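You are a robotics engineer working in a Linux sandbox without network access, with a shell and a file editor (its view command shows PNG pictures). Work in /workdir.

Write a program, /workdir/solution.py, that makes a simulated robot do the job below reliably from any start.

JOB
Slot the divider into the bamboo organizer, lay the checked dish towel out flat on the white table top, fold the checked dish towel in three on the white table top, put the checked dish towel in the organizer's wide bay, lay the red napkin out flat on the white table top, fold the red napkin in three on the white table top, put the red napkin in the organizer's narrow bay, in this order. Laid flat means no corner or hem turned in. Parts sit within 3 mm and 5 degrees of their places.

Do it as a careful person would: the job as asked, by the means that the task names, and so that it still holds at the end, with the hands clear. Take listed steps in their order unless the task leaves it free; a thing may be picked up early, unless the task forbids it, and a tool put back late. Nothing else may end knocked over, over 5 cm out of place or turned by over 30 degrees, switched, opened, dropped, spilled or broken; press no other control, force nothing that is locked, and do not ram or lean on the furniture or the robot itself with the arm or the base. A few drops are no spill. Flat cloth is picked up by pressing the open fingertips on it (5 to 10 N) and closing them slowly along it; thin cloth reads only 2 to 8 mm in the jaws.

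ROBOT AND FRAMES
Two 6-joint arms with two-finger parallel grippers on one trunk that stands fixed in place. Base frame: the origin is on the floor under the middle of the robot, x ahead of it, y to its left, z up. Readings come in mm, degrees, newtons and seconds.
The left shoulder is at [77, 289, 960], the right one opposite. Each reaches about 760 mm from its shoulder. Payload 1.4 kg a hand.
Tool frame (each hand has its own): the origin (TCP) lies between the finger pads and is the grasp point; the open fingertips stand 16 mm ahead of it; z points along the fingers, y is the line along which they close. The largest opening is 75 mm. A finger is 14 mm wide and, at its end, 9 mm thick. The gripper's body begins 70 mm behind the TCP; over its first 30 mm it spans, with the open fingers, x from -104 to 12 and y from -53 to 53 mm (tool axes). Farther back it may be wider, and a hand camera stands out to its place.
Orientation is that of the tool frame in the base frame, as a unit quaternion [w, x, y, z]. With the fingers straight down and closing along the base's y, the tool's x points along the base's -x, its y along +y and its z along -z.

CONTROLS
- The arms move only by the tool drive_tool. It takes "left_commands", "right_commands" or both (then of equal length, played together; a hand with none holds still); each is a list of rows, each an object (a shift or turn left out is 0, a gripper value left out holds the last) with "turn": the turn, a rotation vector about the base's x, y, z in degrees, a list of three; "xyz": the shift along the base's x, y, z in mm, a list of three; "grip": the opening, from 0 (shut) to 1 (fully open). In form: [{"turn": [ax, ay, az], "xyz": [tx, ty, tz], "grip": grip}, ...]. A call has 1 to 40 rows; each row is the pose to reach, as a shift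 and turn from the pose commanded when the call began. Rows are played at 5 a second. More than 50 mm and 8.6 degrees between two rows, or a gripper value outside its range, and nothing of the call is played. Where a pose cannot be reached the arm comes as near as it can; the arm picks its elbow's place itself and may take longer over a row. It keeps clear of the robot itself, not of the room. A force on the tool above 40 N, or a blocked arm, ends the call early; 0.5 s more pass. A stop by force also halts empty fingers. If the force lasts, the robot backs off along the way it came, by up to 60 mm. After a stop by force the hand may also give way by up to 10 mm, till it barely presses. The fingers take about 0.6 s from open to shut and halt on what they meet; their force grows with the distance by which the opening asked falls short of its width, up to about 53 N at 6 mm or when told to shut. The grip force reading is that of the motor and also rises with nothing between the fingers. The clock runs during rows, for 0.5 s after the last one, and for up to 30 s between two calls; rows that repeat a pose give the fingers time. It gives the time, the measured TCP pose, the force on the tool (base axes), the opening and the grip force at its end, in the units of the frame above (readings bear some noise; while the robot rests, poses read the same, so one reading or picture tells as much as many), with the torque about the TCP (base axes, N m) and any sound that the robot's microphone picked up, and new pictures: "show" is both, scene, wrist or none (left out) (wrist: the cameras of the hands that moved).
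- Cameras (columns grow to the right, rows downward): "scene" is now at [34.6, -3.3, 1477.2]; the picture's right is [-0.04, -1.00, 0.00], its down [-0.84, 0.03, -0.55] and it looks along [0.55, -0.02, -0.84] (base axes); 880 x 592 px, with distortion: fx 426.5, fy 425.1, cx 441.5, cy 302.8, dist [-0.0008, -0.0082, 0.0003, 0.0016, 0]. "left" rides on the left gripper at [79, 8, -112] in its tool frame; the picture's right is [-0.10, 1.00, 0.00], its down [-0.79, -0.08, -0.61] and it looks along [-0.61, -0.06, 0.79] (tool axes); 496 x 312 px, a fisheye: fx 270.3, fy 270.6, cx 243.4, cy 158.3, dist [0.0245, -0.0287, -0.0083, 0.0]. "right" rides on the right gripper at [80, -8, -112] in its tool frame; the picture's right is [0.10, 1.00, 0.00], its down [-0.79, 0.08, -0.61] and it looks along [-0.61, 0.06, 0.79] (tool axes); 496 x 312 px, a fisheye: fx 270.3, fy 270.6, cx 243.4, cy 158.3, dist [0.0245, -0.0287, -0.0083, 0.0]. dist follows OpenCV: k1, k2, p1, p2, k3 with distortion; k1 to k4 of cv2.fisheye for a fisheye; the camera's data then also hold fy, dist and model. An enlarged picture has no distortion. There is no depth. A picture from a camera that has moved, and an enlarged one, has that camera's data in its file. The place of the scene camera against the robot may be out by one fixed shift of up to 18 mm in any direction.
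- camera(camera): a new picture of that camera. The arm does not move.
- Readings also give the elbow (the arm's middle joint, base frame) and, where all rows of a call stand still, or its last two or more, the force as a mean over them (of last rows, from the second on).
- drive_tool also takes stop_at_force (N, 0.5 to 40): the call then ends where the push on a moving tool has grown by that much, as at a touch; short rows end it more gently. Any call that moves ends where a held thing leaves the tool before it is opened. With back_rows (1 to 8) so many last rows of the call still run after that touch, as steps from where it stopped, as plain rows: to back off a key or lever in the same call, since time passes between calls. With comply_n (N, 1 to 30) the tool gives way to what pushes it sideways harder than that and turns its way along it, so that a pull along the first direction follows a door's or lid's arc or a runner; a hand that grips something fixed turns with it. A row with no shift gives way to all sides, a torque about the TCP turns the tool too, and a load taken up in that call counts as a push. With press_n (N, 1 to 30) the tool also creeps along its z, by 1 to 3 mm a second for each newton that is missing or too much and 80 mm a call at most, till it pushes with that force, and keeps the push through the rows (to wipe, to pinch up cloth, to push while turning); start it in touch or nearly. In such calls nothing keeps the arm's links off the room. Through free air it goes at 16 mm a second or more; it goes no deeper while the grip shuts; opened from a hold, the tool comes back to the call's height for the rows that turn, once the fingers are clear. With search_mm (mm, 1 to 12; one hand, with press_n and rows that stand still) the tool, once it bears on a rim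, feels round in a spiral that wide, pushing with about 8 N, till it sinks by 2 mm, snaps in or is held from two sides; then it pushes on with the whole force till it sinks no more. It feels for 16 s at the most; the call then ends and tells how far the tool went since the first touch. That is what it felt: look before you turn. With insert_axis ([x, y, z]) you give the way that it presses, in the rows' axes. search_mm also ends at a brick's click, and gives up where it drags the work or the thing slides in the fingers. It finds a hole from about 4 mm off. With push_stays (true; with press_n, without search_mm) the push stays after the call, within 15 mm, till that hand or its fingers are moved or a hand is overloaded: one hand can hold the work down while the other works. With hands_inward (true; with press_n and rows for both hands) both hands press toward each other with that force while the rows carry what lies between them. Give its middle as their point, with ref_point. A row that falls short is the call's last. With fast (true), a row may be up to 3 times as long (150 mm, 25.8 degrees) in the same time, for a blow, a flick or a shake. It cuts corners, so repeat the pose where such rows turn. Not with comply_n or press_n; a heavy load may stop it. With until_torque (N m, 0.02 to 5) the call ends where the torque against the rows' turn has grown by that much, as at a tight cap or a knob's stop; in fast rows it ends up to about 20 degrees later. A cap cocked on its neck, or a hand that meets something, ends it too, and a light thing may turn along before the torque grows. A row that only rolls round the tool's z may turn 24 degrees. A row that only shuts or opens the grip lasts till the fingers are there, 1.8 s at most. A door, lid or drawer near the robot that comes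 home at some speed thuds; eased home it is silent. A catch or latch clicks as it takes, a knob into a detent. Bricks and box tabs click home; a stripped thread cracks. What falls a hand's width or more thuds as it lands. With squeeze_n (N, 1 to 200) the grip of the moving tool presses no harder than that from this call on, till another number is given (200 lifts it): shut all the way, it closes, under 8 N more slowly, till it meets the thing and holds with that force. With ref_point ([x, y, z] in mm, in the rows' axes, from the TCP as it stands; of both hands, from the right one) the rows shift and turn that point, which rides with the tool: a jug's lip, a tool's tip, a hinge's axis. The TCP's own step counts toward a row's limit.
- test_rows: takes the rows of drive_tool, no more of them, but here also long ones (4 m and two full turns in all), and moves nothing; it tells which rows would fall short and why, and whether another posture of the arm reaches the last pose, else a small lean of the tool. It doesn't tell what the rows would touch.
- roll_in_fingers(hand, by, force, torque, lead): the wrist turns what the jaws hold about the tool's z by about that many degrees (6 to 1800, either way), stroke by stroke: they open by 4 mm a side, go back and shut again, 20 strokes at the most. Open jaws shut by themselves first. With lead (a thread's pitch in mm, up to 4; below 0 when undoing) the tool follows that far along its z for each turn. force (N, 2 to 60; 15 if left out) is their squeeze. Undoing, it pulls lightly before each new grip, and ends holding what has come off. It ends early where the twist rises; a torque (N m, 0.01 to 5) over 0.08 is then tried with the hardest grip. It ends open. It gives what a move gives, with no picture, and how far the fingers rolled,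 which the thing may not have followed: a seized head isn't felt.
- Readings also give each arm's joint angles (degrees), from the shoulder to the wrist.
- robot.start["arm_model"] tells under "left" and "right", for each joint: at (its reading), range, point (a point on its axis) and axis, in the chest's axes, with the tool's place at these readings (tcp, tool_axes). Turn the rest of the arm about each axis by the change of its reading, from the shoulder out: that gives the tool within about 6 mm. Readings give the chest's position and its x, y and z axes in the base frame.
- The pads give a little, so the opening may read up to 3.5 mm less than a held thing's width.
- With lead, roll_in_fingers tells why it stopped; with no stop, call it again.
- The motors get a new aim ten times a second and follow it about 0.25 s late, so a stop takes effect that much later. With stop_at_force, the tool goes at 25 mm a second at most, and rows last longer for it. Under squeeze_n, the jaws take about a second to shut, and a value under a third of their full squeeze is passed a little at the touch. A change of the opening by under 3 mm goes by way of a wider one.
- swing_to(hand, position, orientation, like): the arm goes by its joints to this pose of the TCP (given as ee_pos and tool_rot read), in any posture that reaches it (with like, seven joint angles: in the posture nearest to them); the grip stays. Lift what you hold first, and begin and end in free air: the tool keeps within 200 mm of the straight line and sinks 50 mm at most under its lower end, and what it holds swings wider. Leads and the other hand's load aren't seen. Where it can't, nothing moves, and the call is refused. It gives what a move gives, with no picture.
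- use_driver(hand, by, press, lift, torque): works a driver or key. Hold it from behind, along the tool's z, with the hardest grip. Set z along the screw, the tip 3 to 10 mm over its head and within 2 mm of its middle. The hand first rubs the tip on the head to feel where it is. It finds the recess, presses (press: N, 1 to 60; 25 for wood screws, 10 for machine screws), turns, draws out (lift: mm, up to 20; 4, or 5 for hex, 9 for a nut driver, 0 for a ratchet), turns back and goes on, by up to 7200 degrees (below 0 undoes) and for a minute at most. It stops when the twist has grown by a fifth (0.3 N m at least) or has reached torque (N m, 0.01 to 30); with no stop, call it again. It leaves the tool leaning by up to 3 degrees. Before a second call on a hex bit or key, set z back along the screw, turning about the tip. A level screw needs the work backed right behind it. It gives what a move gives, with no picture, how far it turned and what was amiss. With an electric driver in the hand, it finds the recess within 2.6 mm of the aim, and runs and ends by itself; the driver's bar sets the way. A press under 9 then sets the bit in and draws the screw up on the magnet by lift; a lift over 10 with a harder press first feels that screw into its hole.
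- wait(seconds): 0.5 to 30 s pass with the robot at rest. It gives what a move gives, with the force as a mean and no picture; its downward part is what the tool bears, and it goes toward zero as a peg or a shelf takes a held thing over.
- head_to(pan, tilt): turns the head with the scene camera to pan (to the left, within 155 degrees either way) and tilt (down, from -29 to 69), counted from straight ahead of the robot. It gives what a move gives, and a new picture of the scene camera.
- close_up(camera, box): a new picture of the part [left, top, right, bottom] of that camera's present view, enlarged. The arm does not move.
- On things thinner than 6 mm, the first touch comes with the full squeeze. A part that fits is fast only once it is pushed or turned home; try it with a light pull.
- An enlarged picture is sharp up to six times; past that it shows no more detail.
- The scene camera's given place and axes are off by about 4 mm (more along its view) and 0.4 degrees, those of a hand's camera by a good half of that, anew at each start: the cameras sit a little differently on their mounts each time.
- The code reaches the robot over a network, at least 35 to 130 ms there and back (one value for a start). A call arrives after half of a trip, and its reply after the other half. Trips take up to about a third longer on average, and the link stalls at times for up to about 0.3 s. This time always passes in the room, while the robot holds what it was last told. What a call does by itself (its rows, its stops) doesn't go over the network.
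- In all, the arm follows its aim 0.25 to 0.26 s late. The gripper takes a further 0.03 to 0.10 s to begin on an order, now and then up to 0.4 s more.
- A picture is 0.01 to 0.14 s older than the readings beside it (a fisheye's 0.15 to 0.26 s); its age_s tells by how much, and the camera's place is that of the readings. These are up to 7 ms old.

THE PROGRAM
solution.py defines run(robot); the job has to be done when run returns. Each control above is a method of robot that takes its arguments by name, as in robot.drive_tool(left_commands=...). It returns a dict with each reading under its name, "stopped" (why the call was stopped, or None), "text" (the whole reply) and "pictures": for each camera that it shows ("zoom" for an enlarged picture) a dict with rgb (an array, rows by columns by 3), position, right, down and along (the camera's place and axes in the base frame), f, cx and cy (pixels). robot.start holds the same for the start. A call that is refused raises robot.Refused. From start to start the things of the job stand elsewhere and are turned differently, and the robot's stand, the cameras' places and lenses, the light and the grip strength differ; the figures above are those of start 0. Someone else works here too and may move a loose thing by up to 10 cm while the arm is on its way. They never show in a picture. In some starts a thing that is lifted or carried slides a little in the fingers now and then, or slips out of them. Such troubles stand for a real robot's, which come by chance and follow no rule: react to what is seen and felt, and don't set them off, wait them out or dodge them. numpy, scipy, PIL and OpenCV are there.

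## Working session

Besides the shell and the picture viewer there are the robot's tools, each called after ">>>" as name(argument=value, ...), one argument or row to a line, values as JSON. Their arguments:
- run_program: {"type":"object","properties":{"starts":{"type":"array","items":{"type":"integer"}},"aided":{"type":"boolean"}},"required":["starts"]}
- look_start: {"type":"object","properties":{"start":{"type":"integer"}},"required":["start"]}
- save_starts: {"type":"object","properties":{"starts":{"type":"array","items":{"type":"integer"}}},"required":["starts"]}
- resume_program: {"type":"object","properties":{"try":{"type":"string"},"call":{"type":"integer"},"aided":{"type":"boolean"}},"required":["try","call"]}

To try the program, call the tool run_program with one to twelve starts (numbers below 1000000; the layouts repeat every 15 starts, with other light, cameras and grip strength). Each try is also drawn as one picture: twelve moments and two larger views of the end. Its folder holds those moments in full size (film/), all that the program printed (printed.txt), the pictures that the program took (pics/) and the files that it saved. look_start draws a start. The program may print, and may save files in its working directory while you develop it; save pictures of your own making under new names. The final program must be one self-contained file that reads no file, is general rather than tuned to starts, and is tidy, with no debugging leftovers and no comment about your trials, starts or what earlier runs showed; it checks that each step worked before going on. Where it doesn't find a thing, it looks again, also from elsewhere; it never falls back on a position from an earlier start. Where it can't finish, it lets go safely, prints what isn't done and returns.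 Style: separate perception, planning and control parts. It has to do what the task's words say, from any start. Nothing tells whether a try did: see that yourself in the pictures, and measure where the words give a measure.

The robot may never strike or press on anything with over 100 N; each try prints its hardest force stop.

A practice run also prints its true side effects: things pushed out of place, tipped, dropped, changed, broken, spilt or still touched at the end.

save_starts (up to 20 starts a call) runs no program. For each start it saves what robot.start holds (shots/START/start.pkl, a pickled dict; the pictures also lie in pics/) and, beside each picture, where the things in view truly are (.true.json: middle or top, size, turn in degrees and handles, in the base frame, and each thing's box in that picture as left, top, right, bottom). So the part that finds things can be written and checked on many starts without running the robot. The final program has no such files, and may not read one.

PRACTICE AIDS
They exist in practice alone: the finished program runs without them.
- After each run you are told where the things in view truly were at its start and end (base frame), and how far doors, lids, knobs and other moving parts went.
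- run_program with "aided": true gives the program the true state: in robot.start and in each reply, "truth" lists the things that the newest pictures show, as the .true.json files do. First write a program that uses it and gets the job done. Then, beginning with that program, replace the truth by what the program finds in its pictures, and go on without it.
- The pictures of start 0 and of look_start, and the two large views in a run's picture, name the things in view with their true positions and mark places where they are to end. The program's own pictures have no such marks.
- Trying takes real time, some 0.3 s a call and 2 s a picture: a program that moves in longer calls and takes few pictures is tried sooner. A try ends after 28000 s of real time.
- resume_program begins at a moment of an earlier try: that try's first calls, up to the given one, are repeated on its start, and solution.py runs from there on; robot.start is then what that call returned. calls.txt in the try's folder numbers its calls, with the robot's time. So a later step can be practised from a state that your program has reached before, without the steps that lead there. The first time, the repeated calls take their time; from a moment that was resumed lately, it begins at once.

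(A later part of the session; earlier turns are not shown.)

```bash
cd /workdir && cat src/d_ctl.py src/e_look.py
```

```text
# ---------------------------------------------------------------------------------------------
# Control
# ---------------------------------------------------------------------------------------------

FAST, CARRY, SLOW = 210.0, 120.0, 40.0
PRESS_GIVE = 1.8
ROWS_PER_SECOND, ROWS_PER_CALL, ROW_TURN = 5.0, 40, 7.5
PARKED = {hand: Pose(np.array([250.0, 400.0 * side, 1005.0]), pointing(25 * side, 5)) for hand, side in SIDE.items()}


class Arms:
    """Both arms, moved in true poses and kept clear of each other."""

    def __init__(self, robot):
        self.robot = robot
        self.state = dict(robot.start)
        self.settled = True
        self.errors = {hand: ArmErrors(hand) for hand in SIDE}

    def call(self, control, **arguments):
        try:
            reply = getattr(self.robot, control)(**arguments)
        except self.robot.Refused as refusal:
            raise Setback(f"{control} was refused: {refusal}") from refusal
        self.state.update(reply)
        self.settled = control == "wait" or (self.settled and control != "drive_tool")
        return reply

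    def reading(self, hand):
        w, x, y, z = self.state[hand + "_tool_rot"]
        rot = Rotation.from_quat([x, y, z, w]).as_matrix()
        return Pose(np.array(self.state[hand + "_ee_pos"]) + FINGER_REACH * rot[:, 2], rot)

    def pose(self, hand):
        return self.errors[hand].correct(self.reading(hand))

    def force(self, hand):
        return np.array(self.state[hand + "_wrist_force"], float)

    def opening(self, hand):
        return self.state[hand + "_opening"]

    def hand_picture(self, hand):
        """A picture from the hand's camera, taken once the hand is at rest."""
        if not self.settled:
            self.call("wait", seconds=0.8)
        data = self.call("camera", camera=hand)["pictures"][hand]
        return Picture(data).remount(self.reading(hand), self.pose(hand), self.errors[hand].camera)

    def aim(self, hand, pose):
        """The reading at which the hand truly stands at the pose, leant if reaching needs it."""
        return within_reach(hand, self.errors[hand].correct(pose, -1), 4.0)

    def play(self, rows, grips=None, **options):
        """Drive through read poses, one a row; gives why it stopped early, or None.

        `grips` gives a hand one opening (mm), or one for each row.
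        """
        count, first, origins = len(next(iter(rows.values()))), 0, None
        while first < count:
            origins, last, commands = origins or {hand: self.reading(hand) for hand in rows}, first + ROWS_PER_CALL, {}
            for hand, poses in rows.items():
                lines = [{"xyz": (pose.tcp - origins[hand].tcp).tolist(),
                          "turn": turn_between(origins[hand].rot, pose.rot).tolist()} for pose in poses[first:last]]
                if grips and hand in grips:
                    for line, width in zip(lines, np.broadcast_to(grips[hand], count)[first:]):
                        line["grip"] = float(width / FULL_OPENING)
                commands[hand + "_commands"] = lines
            reply = self.call("drive_tool", **commands, **options)
            if reply["stopped"]:
                return reply["stopped"]
            short = re.search(r"as far as the arm can: row (\d+)", reply["text"])
            first = first + int(short.group(1)) if short else min(last, count)
            origins = None if short else {hand: poses[first - 1] for hand, poses in rows.items()}
        return None

    def route(self, ways, speed):
        """Rows through the waypoints, at these speeds (mm/s) for the legs, eased in and out."""
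        here = {hand: self.pose(hand) for hand in ways}
        track, clock = [{hand: self.reading(hand) for hand in ways}], [0.0]
        legs = len(next(iter(ways.values())))
        for leg, leg_speed in enumerate(np.broadcast_to(speed, legs)):
            goal = {hand: ways[hand][leg] for hand in ways}
            parts = 1 + int(max(max(norm(goal[h].tip - here[h].tip) / 25, norm(turn_between(here[h].rot, goal[h].rot)) / 8)
                                for h in ways))
            for part in range(1, parts + 1):
                last, step = track[-1], {h: self.aim(h, here[h].toward(goal[h], part / parts)) for h in ways}
                clock.append(clock[-1] + 1e-3 + max(
                    max(norm(step[h].tcp - last[h].tcp) * ROWS_PER_SECOND / leg_speed,
                        norm(turn_between(last[h].rot, step[h].rot)) / ROW_TURN) for h in ways))
                track.append(step)
            here = goal
        count, paces = 0, np.zeros(0)
        while paces.sum() < clock[-1]:
            count += 1
            paces = np.minimum(1.0, 0.45 * np.minimum(np.arange(count) + 1, count - np.arange(count)))
        marks = np.interp(np.cumsum(paces) * clock[-1] / paces.sum(), clock, np.arange(len(clock)))
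        firsts = np.minimum(marks.astype(int), len(track) - 2)
        return {h: [track[i][h].toward(track[i + 1][h], mark - i) for i, mark in zip(firsts, marks)] for h in ways}

    def keeps_apart(self, rows):
        standing = {hand: self.pose(hand) for hand in SIDE}
        least = min(3.0, arm_gap(standing) - 5)
        return all(arm_gap({**standing, **{h: self.errors[h].correct(pose) for h, pose in zip(rows, poses)}}) > least
                   for poses in zip(*rows.values()))

    def move(self, ways, speed=FAST, grips=None, hold=0, **options):
        """Move hands through lists of true poses; a Setback if they would meet or do not arrive."""
        rows = {hand: poses + poses[-1:] * hold for hand, poses in self.route(ways, speed).items()}
        if not self.keeps_apart(rows):
            raise Setback("the arms would come too near each other")
        stopped = self.play(rows, grips, **options)
        if stopped and "left the tool" in stopped:
            raise Setback("the held thing slipped out")
        if stopped:
            raise Setback(stopped)
        if max(norm(self.reading(hand).tip - rows[hand][-1].tip) for hand in rows) > 50:
            raise Setback("a hand did not arrive")

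    def shift(self, shifts, speed=SLOW, **options):
        self.move({hand: [self.pose(hand).shifted(shift)] for hand, shift in shifts.items()}, speed, **options)

    def stand(self, hands, rows, grips=None, **options):
        return self.play({hand: [self.reading(hand)] * rows for hand in hands}, grips, **options)

    def get_there(self, hands, choice, speed, **options):
        """Move along the first ways in `choice(hands)` on which the arms keep apart; else one hand after the other."""
        for group in [hands] + [[hand] for hand in hands if len(hands) > 1]:
            ways = next((ways for ways in choice(group) if self.keeps_apart(self.route(ways, speed))), None)
            if ways:
                self.move(ways, speed, **options)
                if group != hands:
                    self.get_there([OTHER[group[0]]], choice, speed, **options)
                return
        raise Setback("the arms find no way past each other")

    def approach(self, goals, grips):
        """Come down on these poses from above."""
        def choice(hands):
            return ({hand: ways[hand][::-1] + [goals[hand]] for hand in hands} for ways in exits({h: goals[h] for h in hands}))

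        self.get_there(list(goals), choice, [FAST, CARRY, CARRY], grips=grips, hold=1)

    def park(self):
        """Rise and draw back out of the scene camera's view."""
        def choice(hands):
            poses = {hand: self.pose(hand) for hand in hands}
            high = all(pose.tip[2] > PARKED[hand].tip[2] - 100 for hand, pose in poses.items())
            return ({hand: ways[hand] + [PARKED[hand]] for hand in hands}
                    for ways in [{hand: [pose, pose] for hand, pose in poses.items()}] * high + list(exits(poses)))

        away = [hand for hand in SIDE if norm(self.pose(hand).tip - PARKED[hand].tip) > 40]
        if away:
            self.get_there(away, choice, [CARRY, FAST, FAST])

    def touch_down(self, hands, press):
        """Let the fingertips sink till they bear on what is below them with about `press` newtons."""
        for _ in range(5):
            before = {hand: self.reading(hand).tip[2] for hand in hands}
            self.press({hand: [self.reading(hand)] * 4 for hand in hands}, press)
            if all(before[h] - self.reading(h).tip[2] < 2 or self.force(h)[2] > max(0.8 * press, 5) for h in hands):
                return
        raise Setback("the fingers meet nothing below them")

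    def press(self, rows, press, grips=None):
        """Play rows while the fingertips keep pressing down."""
        stopped = self.play(rows, grips, press_n=press, insert_axis=[0, 0, -1])
        if stopped and "left the tool" not in stopped:
            raise Setback(stopped)

    def slide(self, ways, press, speed=80.0):
        """Draw the fingertips, which rest at the ways' beginnings, along them with a light push."""
        offsets = {hand: self.pose(hand).tip - way[0].tip for hand, way in ways.items()}
        rows = self.route({hand: [pose.shifted(offsets[hand]) for pose in way[1:]] for hand, way in ways.items()}, speed)
        self.press({hand: poses + poses[-1:] * 2 for hand, poses in rows.items()}, press)
        self.shift({hand: UP * 18 for hand in ways}, 60)

    def work_fingers(self, pinches, shares, press):
        """Open or shut the pressing fingers through these shares of their pinch's width."""
        rows = {}
        for hand, pinch in pinches.items():
            widths = pinch.width * np.asarray(shares)
            travel = pinch.scoop * (self.opening(hand) - widths) / 2 + 0.3 * np.arange(len(widths))
            rows[hand] = [self.reading(hand).shifted(at_height(pinch.inward * step, 0)) for step in travel]
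        self.press(rows, press, {hand: pinch.width * np.asarray(shares) for hand, pinch in pinches.items()})

    def gather(self, pinches, press):
        """Shut the open fingertips slowly along the cloth that they press on, and lift a little."""
        self.work_fingers(pinches, (0.8, 0.6, 0.4, 0.2, 0, 0), press)
        self.play(self.route({hand: [self.pose(hand).shifted(UP * 12)] for hand in pinches}, 30))

    def smooth_out(self, pinches, press=6.0):
        """Let go by undoing the pinch, which presses the gathered cloth flat again."""
        self.touch_down(pinches, press)
        self.work_fingers(pinches, (0.2, 0.4, 0.6, 0.8, 1, 1, 1), press)
        self.shift({hand: UP * 25 for hand in pinches}, 60)


# ---------------------------------------------------------------------------------------------
# Looking about
# ---------------------------------------------------------------------------------------------

class Station:
    """The robot at its table: it looks, and keeps what it has found."""
    GAZES = ((0.0, 56.0), (-25.0, 54.0), (25.0, 54.0), (0.0, 44.0))

    def __init__(self, robot):
        self.arms = Arms(robot)
        self.gaze = self.scene = self.organizer = self.rest = self.front = self.slot = None
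        self.level = TABLE_HEIGHT

    @property
    def obstacles(self):
        return [box for box in (self.organizer, self.rest) if box]

    def overview(self):
        self.scene = Picture(self.arms.call("camera", camera="scene")["pictures"]["scene"])
        return self.scene

    def close_up(self, points, margin=10):
        pixels, size = self.scene.project(np.array(points, float)), np.array(self.scene.rgb.shape[1::-1])
        box = np.r_[np.clip(pixels.min(0) - margin, 0, size - 20), np.clip(pixels.max(0) + margin, 20, size)]
        return Picture(self.arms.call("close_up", camera="scene", box=[int(v) for v in box])["pictures"]["zoom"])

    def whole_view(self):
        return TopView(self.scene, (200, -650), (950, 600), self.level, 3.0)

    def search(self, find, *what):
        """Take the hands out of the view and find a thing; where it is not found, look again with the head turned."""
        self.arms.park()
        for gaze in self.GAZES:
            if gaze != self.gaze:
                self.arms.call("head_to", pan=gaze[0], tilt=gaze[1])
                self.gaze = gaze
            self.overview()
            try:
                return find(*what)
            except Setback:
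                if gaze == self.GAZES[-1]:
                    raise

    def find_organizer(self):
        """Fit the organizer where it last stood, else wherever a wooden patch of its size shows."""
        guesses = [[*box.centre[:2], box.yaw] for box in [self.organizer] if box]
        for centre, sides, yaw in wood_patches(self.whole_view(), self.scene.origin, 45):
            if norm(sides - ORGANIZER_SIZE[:2] - 20) < 70:
                guesses.append([*centre, wrap(yaw, 90)])
        for x, y, yaw in guesses:
            picture = self.close_up(Box.standing([x, y], self.level, yaw, ORGANIZER_SIZE + 20).corners())
            values, agreeing = fit_boxes(picture, lambda v: [Box.standing(v[:2], v[3], v[2], ORGANIZER_SIZE)],
                                         [x, y, yaw, self.level], [20, 20, 5, 0.01 if self.organizer else 15], 30)
            if agreeing > 600:
                self.organizer, self.level = Box.standing(values[:2], values[3], values[2], ORGANIZER_SIZE), values[3]
                return picture
        raise Setback("the organizer is not in view")

    def survey(self):
        """Find the organizer, the side of its slot and the table's front edge."""
        picture = self.find_organizer()
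        self.slot = slot_side(picture, self.organizer)
        self.front = front_edge(self.whole_view())

    def loose_wood(self):
        return wood_patches(self.whole_view(), self.scene.origin, 6, self.organizer)

    def find_divider(self):
        """The divider and the rest in which it stands."""
        for centre, sides, yaw in self.loose_wood():
            if 200 < sides[0] < 360 and 25 < sides[1] < 110:
                guess = [*centre, yaw, 0]
                picture = self.close_up(divider_in_rest(guess, self.level)[0].corners(), 20)
                values, agreeing = fit_boxes(picture, lambda v: divider_in_rest(v, self.level), guess, [20, 20, 5, 20], 25)
                if agreeing > 380:
                    return divider_in_rest(values, self.level)
        raise Setback("the divider is not in view")

    def find_rest(self):
        """Note where the empty rest stands, if it shows."""
        for centre, sides, yaw in self.loose_wood():
            if norm(sides - REST_SIZE[:2] - 12) < 30:
                picture = self.close_up(Box.standing(centre, self.level, yaw, REST_SIZE + 30).corners())
                values, agreeing = fit_boxes(picture, lambda v: [Box.standing(v[:2], self.level, v[2], REST_SIZE)],
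                                             [*centre, yaw], [10, 10, 5], 15)
                if agreeing > 150:
                    self.rest = Box.standing(values[:2], self.level, values[2], REST_SIZE)

    def measure_divider(self, guess, gate):
        self.overview()
        return fit_divider(self.close_up(guess.corners(), 15 + gate // 2), guess, gate)

    def seat(self):
        """The divider as it stands in the slot."""
        height = ORGANIZER_FLOOR + (DIVIDER_SIZE[2] - ORGANIZER_SIZE[2]) / 2
        return Box(self.organizer.point([0, self.slot * SLOT_OFFSET, height]), self.organizer.rot, DIVIDER_SIZE)

    def bay(self, cloth):
        """The floor of the bay that the cloth belongs in."""
        side = -self.slot if cloth.wide_bay else self.slot
        wall = side * (ORGANIZER_SIZE[1] / 2 - ORGANIZER_WALL)
        divider = self.slot * SLOT_OFFSET + side * DIVIDER_SIZE[1] / 2
        return Sheet(self.organizer.point([0, (wall + divider) / 2, 0])[:2], self.organizer.yaw,
                     ORGANIZER_SIZE[0] - 2 * ORGANIZER_WALL, abs(wall - divider))

    def home(self, cloth):
        return home_sheet(cloth, self.organizer, self.rest, self.front)

    def find_cloth(self, cloth, height=1.0):
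        """The cloth's outline, taken to lie this high over the table."""
        view = TopView(self.scene, (200, -650), (950, 600), self.level + height, 3.0)
        lines = view.outlines(view.cloth_mask(cloth), 1500)
        if not lines:
            raise Setback(f"the {cloth.name} is not in view")
        points = np.vstack([line for line in lines if norm(line.mean(0) - lines[0].mean(0)) < cloth.length])
        low, high = points.min(0) - 35, points.max(0) + 35
        self.picture = self.close_up([[x, y, self.level + height] for x in (low[0], high[0]) for y in (low[1], high[1])], 0)
        view = TopView(self.picture, low, high, self.level + height)
        lines = view.outlines(view.cloth_mask(cloth), 1500)
        if not lines:
            raise Setback(f"the {cloth.name} is not clear in the picture")
        return Sighting(cloth, view, lines[0])

    def free_spot(self, wish):
        """The bare place on the table nearest to `wish`."""
        view = self.whole_view()
        bare = view.seen & (np.abs(view.warm) < 0.2) & (view.light > -0.7)
        places = view.points[view.morph(view.morph(bare, cv2.MORPH_CLOSE, 3), cv2.MORPH_ERODE, 36)][:, :2]
        if not len(places):
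            raise Setback("there is no bare place on the table")
        return places[np.argmin(norm(places - wish))]
```

```bash
cd /workdir && cat src/f_div.py src/g_cloth.py; cat dev/lg.sh dev/sh.py dev/zc.py dev/off.py dev/y2.py
```

```text
# ---------------------------------------------------------------------------------------------
# The job: getting ready and slotting the divider
# ---------------------------------------------------------------------------------------------

def calibrate(station, hand):
    """Learn an arm's errors from its camera's views of the organizer and a touch on the table."""
    arms, views = station.arms, []
    errors = arms.errors[hand] = ArmErrors(hand)
    station.search(station.find_organizer)
    centre, spot = station.organizer.centre, station.free_spot([360, 130 * SIDE[hand] + 50])
    if norm(centre - FOOT[hand]) < 600:
        stands = [(-155, 0, 250, 0, 8), (-35, 0, 160, 0, 0), (-90, 110, 170, -25, 0), (-10, 220, 130, -75, 0)]
    else:
        stands = [(-130, 340, 170, -60, 20), (0, 320, 130, -85, 20), (-5, 220, 130, -70, 30), (-90, 200, 190, -55, 35)]
    for x, y, height, yaw, pitch in stands:
        tip = at_height(centre[:2] + [x, y], station.level + height)
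        arms.move({hand: [Pose(tip, pointing(yaw, pitch))]}, grips={hand: 0}, hold=1)
        views.append((arms.reading(hand), arms.hand_picture(hand)))
    errors.camera = np.median([camera_slip(picture, pose) for pose, picture in views], axis=0)
    for pose, picture in views:
        picture.remount(pose, pose, errors.camera)
    fit_arm_errors(errors, views, [], station.organizer)
    down = Pose(at_height(spot, station.level), pointing(azimuth(hand, spot)))
    arms.move({hand: [down.shifted(UP * 130), down.shifted(UP * 22)]}, [FAST, CARRY])
    arms.touch_down([hand], 7)
    fit_arm_errors(errors, views, [arms.reading(hand)], station.organizer)
    arms.shift({hand: UP * 15})


def take_divider(station):
    """Grip the divider's top edge and lift it out of its rest; gives it as carried."""
    arms = station.arms
    divider, station.rest = station.search(station.find_divider)
    grasp = plan_divider_grasp(divider)
    if grasp is None:
        raise Setback("the divider is out of reach")
    back = -grasp.open_pose.rot[:, 2]
    hover = grasp.open_pose.shifted(25 * (back + UP))
    arms.move({"right": [hover.shifted(70 * UP + 40 * back), hover]}, [FAST, CARRY], {"right": 46}, hold=2)
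    for _ in range(2):
        arms.move({"right": [grasp.open_pose]}, SLOW, hold=1)
    closing = [arms.aim("right", grasp.open_pose.toward(grasp.shut_pose, share)) for share in np.arange(1, 7) / 6]
    arms.play({"right": closing}, {"right": [42, 38, 34, 30, 26, 22]})
    held, upward = grasp.shut_pose, grasp.divider.rot[:, 2]
    for _ in range(4):
        arms.move({"right": [held]}, SLOW, hold=2)
        arms.stand(["right"], 5, {"right": [17, 12, 6, 0, 0]})
        log('closed', arms.opening("right"), (arms.pose("right").tip - held.tip) @ grasp.divider.rot)
        if arms.opening("right") > 11:
            held = held.shifted(5 * upward)
        elif arms.opening("right") > 4 and (arms.pose("right").tip - held.tip) @ upward < 4:
            break
        arms.stand(["right"], 2, {"right": 22})
    else:
        raise Setback("the fingers do not shut well on the divider")
    arms.move({"right": [held.shifted(UP * 30), held.shifted(UP * 100)]}, [25, CARRY])
    if not 4 < arms.opening("right") < 11:
        raise Setback("the divider is not in the hand")
    return Carried(held, grasp.divider)


def bring(arms, carried, boxes, speed, hold=0):
    arms.move({"right": [carried.pose(box) for box in boxes]}, speed, hold=hold)


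def true_up(station, carried):
    """Level the carried divider on the organizer's floor, then look how it sits in the hand over the slot."""
    arms, seat = station.arms, station.seat()
    slantwise = seat.moved([0, -station.slot * SLOT_OFFSET, 0], yaw=40)
    bring(arms, carried, [slantwise.moved(UP * height) for height in (110, 12)], CARRY, hold=1)
    arms.touch_down(["right"], 6)
    touching = arms.pose("right").shifted(UP * PRESS_GIVE)
    carried = Carried(touching, slantwise.moved(slantwise.offset(carried.box(touching)) * [1, 1, 0]))
    bring(arms, carried, [slantwise.moved(UP * (RIM + 25))], CARRY)
    bring(arms, carried, [seat.moved(UP * (RIM + height)) for height in (20, 12)], [CARRY, SLOW], hold=2)
    arms.call("wait", seconds=0.5)
    expected = carried.box(arms.pose("right"))
    seen, agreeing = station.measure_divider(expected, 20)
    if agreeing < 100:
        raise Setback("the divider is not seen in the hand")
    return Carried(arms.pose("right"), expected.moved(expected.offset(seen) * [1, 0.3, 0] + [1.5, 0, 0]))


def ease_in(station, carried):
    """Lead the divider's near end into the slot, then let the far end follow; tells whether it reached the floor."""
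    arms, seat = station.arms, station.seat()
    for _ in range(2):
        bring(arms, carried, [leading_end(seat, 13, -6.5)], SLOW, hold=1)
    bring(arms, carried, [leading_end(seat, 1, 5.5), leading_end(seat, -5, 8)], 15, hold=2)
    ahead = seat.offset(carried.box(arms.pose("right")))[0]
    bring(arms, carried, [seat.moved([ahead + 0.5, 0, RIM - 12], pitch=-1), seat.moved([ahead + 1, 0, 8])], 20)
    for press in (6, 11, 16):
        arms.touch_down(["right"], press)
        offset = seat.offset(carried.box(arms.pose("right")))
        if offset[2] < 0.5:
            return abs(offset[1]) < 4.5
    return False


def slot_divider(station):
    """Take the divider from its rest and seat it in the organizer's slot."""
    arms, carried = station.arms, take_divider(station)
    for _ in range(4):
        carried = true_up(station, carried)
        if ease_in(station, carried):
            break
        arms.shift({"right": UP * (RIM + 30)}, 25)
    else:
        raise Setback("the divider does not go into the slot")
    arms.stand(["right"], 2, {"right": 30})
    arms.shift({"right": UP * 50}, 80)
    station.search(station.find_organizer)
    station.find_rest()


# ---------------------------------------------------------------------------------------------
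# The job: flattening, folding and stowing a cloth
# ---------------------------------------------------------------------------------------------

def set_down(station, goals, press):
    """Lower the fingertips from just above these poses till they press on the cloth."""
    station.arms.move({hand: [goal.shifted(UP * height) for height in (12, 6)] for hand, goal in goals.items()}, [60, SLOW])
    station.arms.touch_down(goals, press)


def land(station, sighting, goals, grips, press, thickness=1.0):
    """Set fingertips on the cloth, see through the hands' cameras where they truly are, and mend that."""
    arms = station.arms
    for hand in goals:
        arms.errors[hand].trim[:] = 0
    arms.approach({hand: goal.shifted(UP * 22) for hand, goal in goals.items()}, grips)
    set_down(station, goals, press)
    for hand in goals:
        pose, trim = arms.pose(hand), arms.errors[hand].trim
        sunk = station.level + thickness / 2 + 7 * abs(pose.rot[2, 0]) - pose.tip[2]
        trim[2] = np.clip(sunk, -8, 8)
        shift, likeness = match_views(sighting, arms.hand_picture(hand), arms.pose(hand), arms.opening(hand),
                                      station.level + thickness)
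        log('match', hand, shift, likeness, 'z', sunk, 'off', pose.tip[:2] - shift - goals[hand].tip[:2])
        if likeness < 0.45:
            raise Setback(f"the {sighting.cloth.name} is not where it was seen")
        if likeness > 0.75 and sunk > -12:
            trim[:2] = -shift
    astray = {hand: goal for hand, goal in goals.items() if norm((arms.pose(hand).tip - goal.tip)[:2]) > 4}
    if astray:
        arms.shift({hand: UP * 14 for hand in astray}, 60)
        set_down(station, astray, press)
        log('again', {hand: (arms.pose(hand).tip - goal.tip)[:2] for hand, goal in astray.items()})


def slide_cloth(station, sighting, ways, press=3.5):
    """Take the cloth along the table under the shut fingertips."""
    if ways is None:
        raise Setback(f"the {sighting.cloth.name} is out of reach")
    log('slide', {hand: (way[0].tip[:2] - D['off'][:2], way[len(way) // 2 if way[0] is way[-1] else -1].tip[:2] - D['off'][:2]) for hand, way in ways.items()})
    land(station, sighting, {hand: way[0] for hand, way in ways.items()}, dict.fromkeys(ways, 0), press)
    station.arms.slide(ways, press)


def pinch_up(station, sighting, pinches, thickness=1.0, least=0.45):
    """Pinch the cloth with each hand; a hand that holds less than `least` lets go and tries again."""
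    arms = station.arms
    for attempt, (roll, press) in enumerate(((0, 7), (-1.5, 9), (1.5, 9), (0, 12))):
        goals = {hand: pinch.pose(station.level + thickness / 2, roll - pinch.scoop) for hand, pinch in pinches.items()}
        press += thickness / 4
        if attempt:
            set_down(station, goals, press)
        else:
            land(station, sighting, goals, {hand: pinch.width for hand, pinch in pinches.items()}, press, thickness)
        arms.gather(pinches, press)
        log('pinched', {hand: arms.opening(hand) for hand in pinches})
        pinches = {hand: pinch for hand, pinch in pinches.items() if arms.opening(hand) < least}
        if not pinches:
            return
        arms.smooth_out(pinches)
    raise Setback(f"the fingers do not get hold of the {sighting.cloth.name}")


def pull_hem(station, sighting, side):
    """Lift a hem by its middle and draw it out to its place, which opens the folds behind it."""
    plan = plan_hem_pull(sighting, side, station.home(sighting.cloth), station.level, station.obstacles)
    if plan is None:
        raise Setback(f"the hem of the {sighting.cloth.name} is out of reach")
    pinch, way = plan
    log('pull', side, pinch.hand, pinch.spot - D['off'][:2], pinch.yaw, pinch.pitch)
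    pinch_up(station, sighting, {pinch.hand: pinch})
    station.arms.move({pinch.hand: way}, 80)
    station.arms.smooth_out({pinch.hand: pinch})


def flatten(station, cloth):
    """Draw the corners out till the cloth lies flat in its place; gives it as last seen.

    Where that gains nothing, its near part is let hang over the table's edge, so that what is turned in falls open.
    """
    tried, best, idle, remedies = Counter(), 0.0, 0, 0
    for attempt in range(16):
        sighting, home = station.search(station.find_cloth, cloth), station.home(cloth)
        slack, placed = sighting.slack(), norm(sighting.sheet.corners() - home.corners()).max() < 25
        if slack < 5.5 + attempt / 4 and placed:
            return sighting
        idle = 0 if sighting.cover > best + 0.015 else idle + 1
        best = max(best, sighting.cover)
        if not idle:
            tried.clear()
        if slack > 10 and (idle > 1 or (idle and placed)):
            log('edge')
            slide_cloth(station, sighting, plan_edge_hang(sighting, station.level, station.obstacles, station.front,
                                                          (95, 125)[remedies % 2]))
            best, remedies = 0.0, remedies + 1
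        else:
            slide_cloth(station, sighting, plan_slides(sighting, home, station.level, station.obstacles, station.front, tried))
    raise Setback(f"the {cloth.name} does not lie flat")


def fold_in_three(station, sighting):
    """Lift the flat cloth by the crease after its left third and lay that on the right hem."""
    arms, sheet = station.arms, sighting.sheet
    pinches = plan_crease_hold(sighting, station.level, station.obstacles)
    if pinches is None:
        raise Setback(f"the hands cannot reach both ends of the {sighting.cloth.name}'s crease")
    log('fold', {h: (p.spot - D['off'][:2], round(p.yaw), p.pitch) for h, p in pinches.items()})
    pinch_up(station, sighting, pinches)
    arc = fold_arc(sheet.span / 3)
    arms.move(carrying(pinches, sheet.across, arc[:3], station.level), 70, hold=1)
    arms.move(carrying(pinches, sheet.across, arc[3:], station.level), 70, hold=1)
    arms.stand(SIDE, 2, dict.fromkeys(SIDE, 20))
    arms.move(carrying(pinches, sheet.across, arc[-1] + np.array([(-30, 0), (-34, 35)]), station.level), 60)


def stow(station, sighting):
    """Take the folded strip by its near end and lay it into its bay."""
    arms, bay = station.arms, station.bay(sighting.cloth)
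    pinch = plan_scoop(sighting, station.level, station.obstacles, station.front)
    if pinch is None:
        raise Setback(f"the folded {sighting.cloth.name} is out of reach")
    pinch_up(station, sighting, {"right": pinch}, thickness=8, least=4.5)
    rising, turning, laying = stowing_ways(arms.pose("right"), sighting.sheet, bay, station.level)
    arms.move({"right": rising}, 100, hold=2)
    zoom(station, 'hang', (300, -300), (700, 200))
    arms.move({"right": turning}, 100, hold=3)
    zoom(station, 'over', (300, -480), (700, -150))
    arms.move({"right": laying}, 80)
    arms.smooth_out({"right": replace(pinch, inward=-bay.ahead, width=52)})
    arms.shift({"right": UP * 40}, 60)
#!/bin/bash
# lg.sh run regex [starts]
r=$1; x=$2; shift 2; cd /workdir/runs
for d in ${@:-$(ls -d ${r}_start* | sed 's/.*start//' | sort -n)}; do echo "== $d"; grep -v '^\s' ${r}_start$d/log.txt | grep -E "$x" | sed 's/(\[ *485 -322 *762\]), 0, 0, (\[740 785\])/O/; s/(\[/[/g; s/\])/]/g; s/  */ /g' | cut -c1-${W:-175}; done
import sys,glob,os,re
from PIL import Image, ImageDraw
# sh.py run regex cols cellw cellh [starts]  -> one row group per start
run,rx,cols,w,h=sys.argv[1],sys.argv[2],*map(int,sys.argv[3:6]); starts=sys.argv[6:]
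dirs=[f'/workdir/runs/{run}_start{s}' for s in starts] or sorted(glob.glob(f'/workdir/runs/{run}_start*'),key=lambda d:int(d.split('start')[1]))
cells=[]
for d in dirs:
    fs=[f for f in sorted(glob.glob(d+'/d*.jpg')) if re.search(rx,os.path.basename(f))]
    a,b=(os.environ.get('R','0:999').split(':')); fs=fs[int(a):int(b) if b else None]
    cells+=fs+([None]*(-len(fs)%cols) if not os.environ.get('PACK') else [])
S=Image.new('RGB',(cols*w,h*((len(cells)+cols-1)//cols))); D=ImageDraw.Draw(S)
for k,f in enumerate(cells):
    if not f: continue
    im=Image.open(f); s=min(w/im.width,h/im.height); S.paste(im.resize((int(im.width*s),int(im.height*s)),Image.LANCZOS),(k%cols*w,k//cols*h))
    t=f.split('start')[1].split('/')[0]+' '+os.path.basename(f)[5:-4]; D.rectangle([k%cols*w,k//cols*h,k%cols*w+6*len(t),k//cols*h+11],fill=0); D.text((k%cols*w+1,k//cols*h),t,fill=(0,255,0))
S.save('/workdir/dev/s.png'); print(S.size)
import sys,glob,re,json,os
import numpy as np
from PIL import Image, ImageDraw
# zc.py run box(l,t,r,b fractions) cols w  start:lookindex ...   -> crops of the program's zoom pictures that belong to 'look' images
run=sys.argv[1]; box=list(map(float,sys.argv[2].split(','))); cols,w=int(sys.argv[3]),int(sys.argv[4]); cells=[]
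for a in sys.argv[5:]:
    s,ns=a.split(':'); d=f'/workdir/runs/{run}_start{s}'
    calls=[l.split() for l in open(d+'/calls.txt') if l[0].isdigit()]; zs=[int(c[0]) for c in calls if c[-1]=='close_up']; fs=sorted(glob.glob(d+'/pics/*zoom.png'))
    for n in ns.split(','):
        im=Image.open(fs[zs.index(int(n))]); W,H=im.size; cells.append((f'{s}:{n}',im.crop((box[0]*W,box[1]*H,box[2]*W,box[3]*H))))
h=int(w*cells[0][1].height/cells[0][1].width); S=Image.new('RGB',(cols*w,h*-(-len(cells)//cols))); D=ImageDraw.Draw(S)
for k,(t,im) in enumerate(cells): S.paste(im.resize((w,h),Image.LANCZOS),(k%cols*w,k//cols*h)); D.text((k%cols*w+2,k//cols*h),t,fill=(0,255,0))
S.save('/workdir/dev/s.png')
import glob,json,os,pickle
from PIL import Image
src=''.join(open(f'/workdir/src/{n}').read() for n in sorted(os.listdir('/workdir/src')) if n[0] in 'abc' and n.endswith('.py')); exec(src)
np.set_printoptions(precision=1,suppress=True,linewidth=220)
def load(f):
    d=json.load(open(f.replace('.png','.json'))); d['rgb']=np.array(Image.open(f).convert('RGB')); return Picture(d)
def zoom_of(run,s,n):
    d=f'/workdir/runs/{run}_start{s}'; zs=[int(l.split()[0]) for l in open(d+'/calls.txt') if l.strip().endswith('close_up')]
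    return load(sorted(glob.glob(d+'/pics/*zoom.png'))[zs.index(n)])
def level_of(run,s):
    for l in open(f'/workdir/runs/{run}_start{s}/log.txt'):
        if 'survey' in l: return 740+float(l.split('[')[2].split(']')[0].split()[2])
def looks(run,s,tag='lookc'):
    return [int(f.split('_')[-2]) for f in sorted(glob.glob(f'/workdir/runs/{run}_start{s}/d*{tag}.jpg'))]
def view_of(run,s,n,h=1):
    p=zoom_of(run,s,n); z=level_of(run,s)+h; r=p.rays([[0,0],[879,0],[0,586],[879,586]]); q=p.origin+r*((z-p.origin[2])/r[:,2])[:,None]
    return p,TopView(p,q.min(0),q.max(0),z)
def top_rgb(pic,v):
    px=pic.project(v.points).astype(np.float32); return cv2.remap(pic.rgb,px[...,0],px[...,1],cv2.INTER_LINEAR).astype(np.uint8)
def sheet(ims,cols,w,h):
    S=Image.new('RGB',(cols*w,h*-(-len(ims)//cols)))
    for k,im in enumerate(ims):
        im=Image.fromarray(np.ascontiguousarray(im)); s=min(w/im.width,h/im.height); S.paste(im.resize((int(im.width*s),int(im.height*s)),Image.NEAREST if s>2 else Image.LANCZOS),(k%cols*w,k//cols*h))
    S.save('/workdir/dev/s.png')
@guarded
def run(robot):
    S=Station(robot); A=S.arms; S.search(S.survey); calibrate(S,'right'); slot_divider(S); tlog(S,'slotted'); calibrate(S,'left'); keep(S,'s0')
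    for cloth in (TOWEL,NAPKIN):
        seen=flatten(S,cloth); keep(S,'flat'+cloth.name[0]); fold_in_three(S,seen); seen=S.search(S.find_cloth,cloth,6); keep(S,'fold'+cloth.name[0])
        stow(S,seen); A.park(); zoom(S,'done',(320,-480),(680,-160)); log(truth(cloth.name)); keep(S,'in'+cloth.name[0])
```

>>> run_program(
  starts=[1,7,26,28,31,37,46,56],
  aided=true,
)

```text
start 1: the program ran to its end; ended at 436 s after 265 calls; force stops 0; side effects: none; picture: runs/038_start1/film.png
truly, at the start (base frame, mm): bamboo divider middle [677.0, 41.0, 772.0], turned -92.0 degrees; checked dish towel middle [470.0, 49.0, 759.0]; white table top top [635.0, -22.0, 740.0], turned 90.0 degrees; organizer's wide bay top [485.0, -261.0, 744.0], turned 0.0 degrees; red napkin middle [466.0, 353.0, 762.0]; organizer's narrow bay top [485.0, -407.0, 744.0], turned 0.0 degrees; bamboo organizer middle [485.0, -322.0, 762.0], turned 0.0 degrees
truly, at the end (base frame, mm): bamboo divider middle [677.0, 41.0, 772.0], turned -92.0 degrees; checked dish towel middle [462.0, -240.0, 752.0]; white table top top [635.0, -22.0, 740.0], turned 90.0 degrees; organizer's wide bay top [485.0, -260.0, 744.0], turned 0.0 degrees; red napkin middle [452.0, -403.0, 756.0]; organizer's narrow bay top [485.0, -406.0, 744.0], turned 0.0 degrees; bamboo organizer middle [485.0, -322.0, 762.0], turned 0.0 degrees

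start 7: the program ran to its end; ended at 448 s after 297 calls; force stops 0; side effects: none; picture: runs/038_start7/film.png
truly, at the start (base frame, mm): bamboo divider middle [704.0, -12.0, 772.0], turned -117.0 degrees; checked dish towel middle [470.0, 49.0, 759.0]; white table top top [635.0, -22.0, 740.0], turned 90.0 degrees; organizer's wide bay top [485.0, -261.0, 744.0], turned 0.0 degrees; red napkin middle [466.0, 353.0, 762.0]; organizer's narrow bay top [485.0, -407.0, 744.0], turned 0.0 degrees; bamboo organizer middle [485.0, -322.0, 762.0], turned 0.0 degrees; slotted rest middle [704.0, -12.0, 751.0], turned -117.0 degrees
truly, at the end (base frame, mm): bamboo divider middle [704.0, -12.0, 772.0], turned -117.0 degrees; checked dish towel middle [450.0, 62.0, 741.0]; white table top top [635.0, -22.0, 740.0], turned 90.0 degrees; organizer's wide bay top [485.0, -261.0, 744.0], turned 0.0 degrees; red napkin middle [466.0, 353.0, 762.0]; bamboo organizer middle [485.0, -322.0, 762.0], turned 0.0 degrees; slotted rest middle [704.0, -12.0, 751.0], turned -117.0 degrees
EXC

start 26: the program ran to its end; ended at 325 s after 199 calls; force stops 0; side effects: check towel is still touched; picture: runs/038_start26/film.png
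truly, at the start (base frame, mm): bamboo divider middle [722.0, -64.0, 772.0], turned -88.0 degrees; checked dish towel middle [470.0, 49.0, 759.0]; white table top top [635.0, -22.0, 740.0], turned 90.0 degrees; organizer's wide bay top [485.0, -261.0, 744.0], turned 0.0 degrees; red napkin middle [466.0, 353.0, 762.0]; organizer's narrow bay top [485.0, -407.0, 744.0], turned 0.0 degrees; bamboo organizer middle [485.0, -322.0, 762.0], turned 0.0 degrees
truly, at the end (base frame, mm): bamboo divider middle [722.0, -64.0, 772.0], turned -88.0 degrees; checked dish towel middle [476.0, -38.0, 746.0]; white table top top [635.0, -22.0, 740.0], turned 90.0 degrees; organizer's wide bay top [485.0, -261.0, 744.0], turned 0.0 degrees; red napkin middle [466.0, 353.0, 762.0]; bamboo organizer middle [485.0, -322.0, 762.0], turned 0.0 degrees; slotted rest middle [722.0, -64.0, 751.0], turned -88.0 degrees
EXC

start 28: the program ran to its end; ended at 451 s after 282 calls; force stops 0; side effects: red napkin is still touched; picture: runs/038_start28/film.png
truly, at the start (base frame, mm): bamboo divider middle [693.0, 2.0, 772.0], turned -64.0 degrees; checked dish towel middle [470.0, 50.0, 759.0]; white table top top [635.0, -22.0, 740.0], turned 90.0 degrees; organizer's wide bay top [485.0, -260.0, 744.0], turned 0.0 degrees; red napkin middle [466.0, 354.0, 762.0]; organizer's narrow bay top [485.0, -406.0, 744.0], turned 0.0 degrees; bamboo organizer middle [485.0, -322.0, 762.0], turned 0.0 degrees
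truly, at the end (base frame, mm): bamboo divider middle [693.0, 2.0, 772.0], turned -64.0 degrees; checked dish towel middle [476.0, -236.0, 755.0]; white table top top [635.0, -22.0, 740.0], turned 90.0 degrees; organizer's wide bay top [485.0, -260.0, 744.0], turned 0.0 degrees; red napkin middle [454.0, 100.0, 743.0]; organizer's narrow bay top [485.0, -406.0, 744.0], turned 0.0 degrees; slotted rest middle [693.0, 2.0, 751.0], turned -64.0 degrees
EXC

start 31: the program ran to its end; ended at 449 s after 261 calls; force stops 0; side effects: red napkin is still touched; picture: runs/038_start31/film.png
truly, at the start (base frame, mm): bamboo divider middle [677.0, 41.0, 772.0], turned -92.0 degrees; checked dish towel middle [470.0, 49.0, 759.0]; white table top top [635.0, -22.0, 740.0], turned 90.0 degrees; organizer's wide bay top [485.0, -261.0, 744.0], turned 0.0 degrees; red napkin middle [466.0, 353.0, 762.0]; organizer's narrow bay top [485.0, -407.0, 744.0], turned 0.0 degrees; bamboo organizer middle [485.0, -322.0, 762.0], turned 0.0 degrees
truly, at the end (base frame, mm): bamboo divider middle [677.0, 41.0, 772.0], turned -92.0 degrees; checked dish towel middle [465.0, -255.0, 752.0]; white table top top [635.0, -22.0, 740.0], turned 90.0 degrees; organizer's wide bay top [485.0, -261.0, 744.0], turned 0.0 degrees; red napkin middle [461.0, 105.0, 742.0]; organizer's narrow bay top [485.0, -407.0, 744.0], turned 0.0 degrees; slotted rest middle [677.0, 41.0, 751.0], turned -92.0 degrees
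EXC

start 37: the program ran to its end; ended at 566 s after 335 calls; force stops 0; side effects: none; picture: runs/038_start37/film.png
truly, at the start (base frame, mm): bamboo divider middle [704.0, -12.0, 772.0], turned -117.0 degrees; checked dish towel middle [470.0, 49.0, 759.0]; white table top top [635.0, -22.0, 740.0], turned 90.0 degrees; organizer's wide bay top [485.0, -261.0, 744.0], turned 0.0 degrees; red napkin middle [466.0, 353.0, 762.0]; organizer's narrow bay top [485.0, -407.0, 744.0], turned 0.0 degrees; bamboo organizer middle [485.0, -322.0, 762.0], turned 0.0 degrees
truly, at the end (base frame, mm): bamboo divider middle [704.0, -12.0, 772.0], turned -117.0 degrees; checked dish towel middle [462.0, -240.0, 752.0]; white table top top [635.0, -22.0, 740.0], turned 90.0 degrees; organizer's wide bay top [485.0, -260.0, 744.0], turned 0.0 degrees; red napkin middle [456.0, -399.0, 751.0]; organizer's narrow bay top [485.0, -406.0, 744.0], turned 0.0 degrees; bamboo organizer middle [485.0, -322.0, 762.0], turned 0.0 degrees

start 46: the program ran to its end; ended at 308 s after 190 calls; force stops 0; side effects: none; picture: runs/038_start46/film.png
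truly, at the start (base frame, mm): bamboo divider middle [677.0, 41.0, 772.0], turned -92.0 degrees; checked dish towel middle [470.0, 49.0, 759.0]; white table top top [635.0, -22.0, 740.0], turned 90.0 degrees; organizer's wide bay top [485.0, -261.0, 744.0], turned 0.0 degrees; red napkin middle [466.0, 353.0, 762.0]; organizer's narrow bay top [485.0, -407.0, 744.0], turned 0.0 degrees; bamboo organizer middle [485.0, -322.0, 762.0], turned 0.0 degrees; slotted rest middle [677.0, 41.0, 751.0], turned -92.0 degrees
truly, at the end (base frame, mm): bamboo divider middle [677.0, 41.0, 772.0], turned -92.0 degrees; checked dish towel middle [499.0, -50.0, 745.0]; white table top top [635.0, -22.0, 740.0], turned 90.0 degrees; organizer's wide bay top [485.0, -261.0, 744.0], turned 0.0 degrees; red napkin middle [466.0, 353.0, 762.0]; bamboo organizer middle [485.0, -322.0, 762.0], turned 0.0 degrees; slotted rest middle [677.0, 41.0, 751.0], turned -92.0 degrees
EXC

start 56: the program ran to its end; ended at 525 s after 329 calls; force stops 0; side effects: red napkin is still touched; picture: runs/038_start56/film.png
truly, at the start (base frame, mm): bamboo divider middle [722.0, -64.0, 772.0], turned -88.0 degrees; checked dish towel middle [470.0, 49.0, 759.0]; white table top top [635.0, -22.0, 740.0], turned 90.0 degrees; organizer's wide bay top [485.0, -261.0, 744.0], turned 0.0 degrees; red napkin middle [466.0, 353.0, 762.0]; organizer's narrow bay top [485.0, -407.0, 744.0], turned 0.0 degrees; bamboo organizer middle [485.0, -322.0, 762.0], turned 0.0 degrees
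truly, at the end (base frame, mm): bamboo divider middle [722.0, -64.0, 772.0], turned -88.0 degrees; checked dish towel middle [472.0, -228.0, 754.0]; white table top top [635.0, -22.0, 740.0], turned 90.0 degrees; organizer's wide bay top [485.0, -260.0, 744.0], turned 0.0 degrees; red napkin middle [449.0, 114.0, 742.0]; organizer's narrow bay top [485.0, -406.0, 744.0], turned 0.0 degrees; slotted rest middle [722.0, -64.0, 751.0], turned -88.0 degrees
EXC
```

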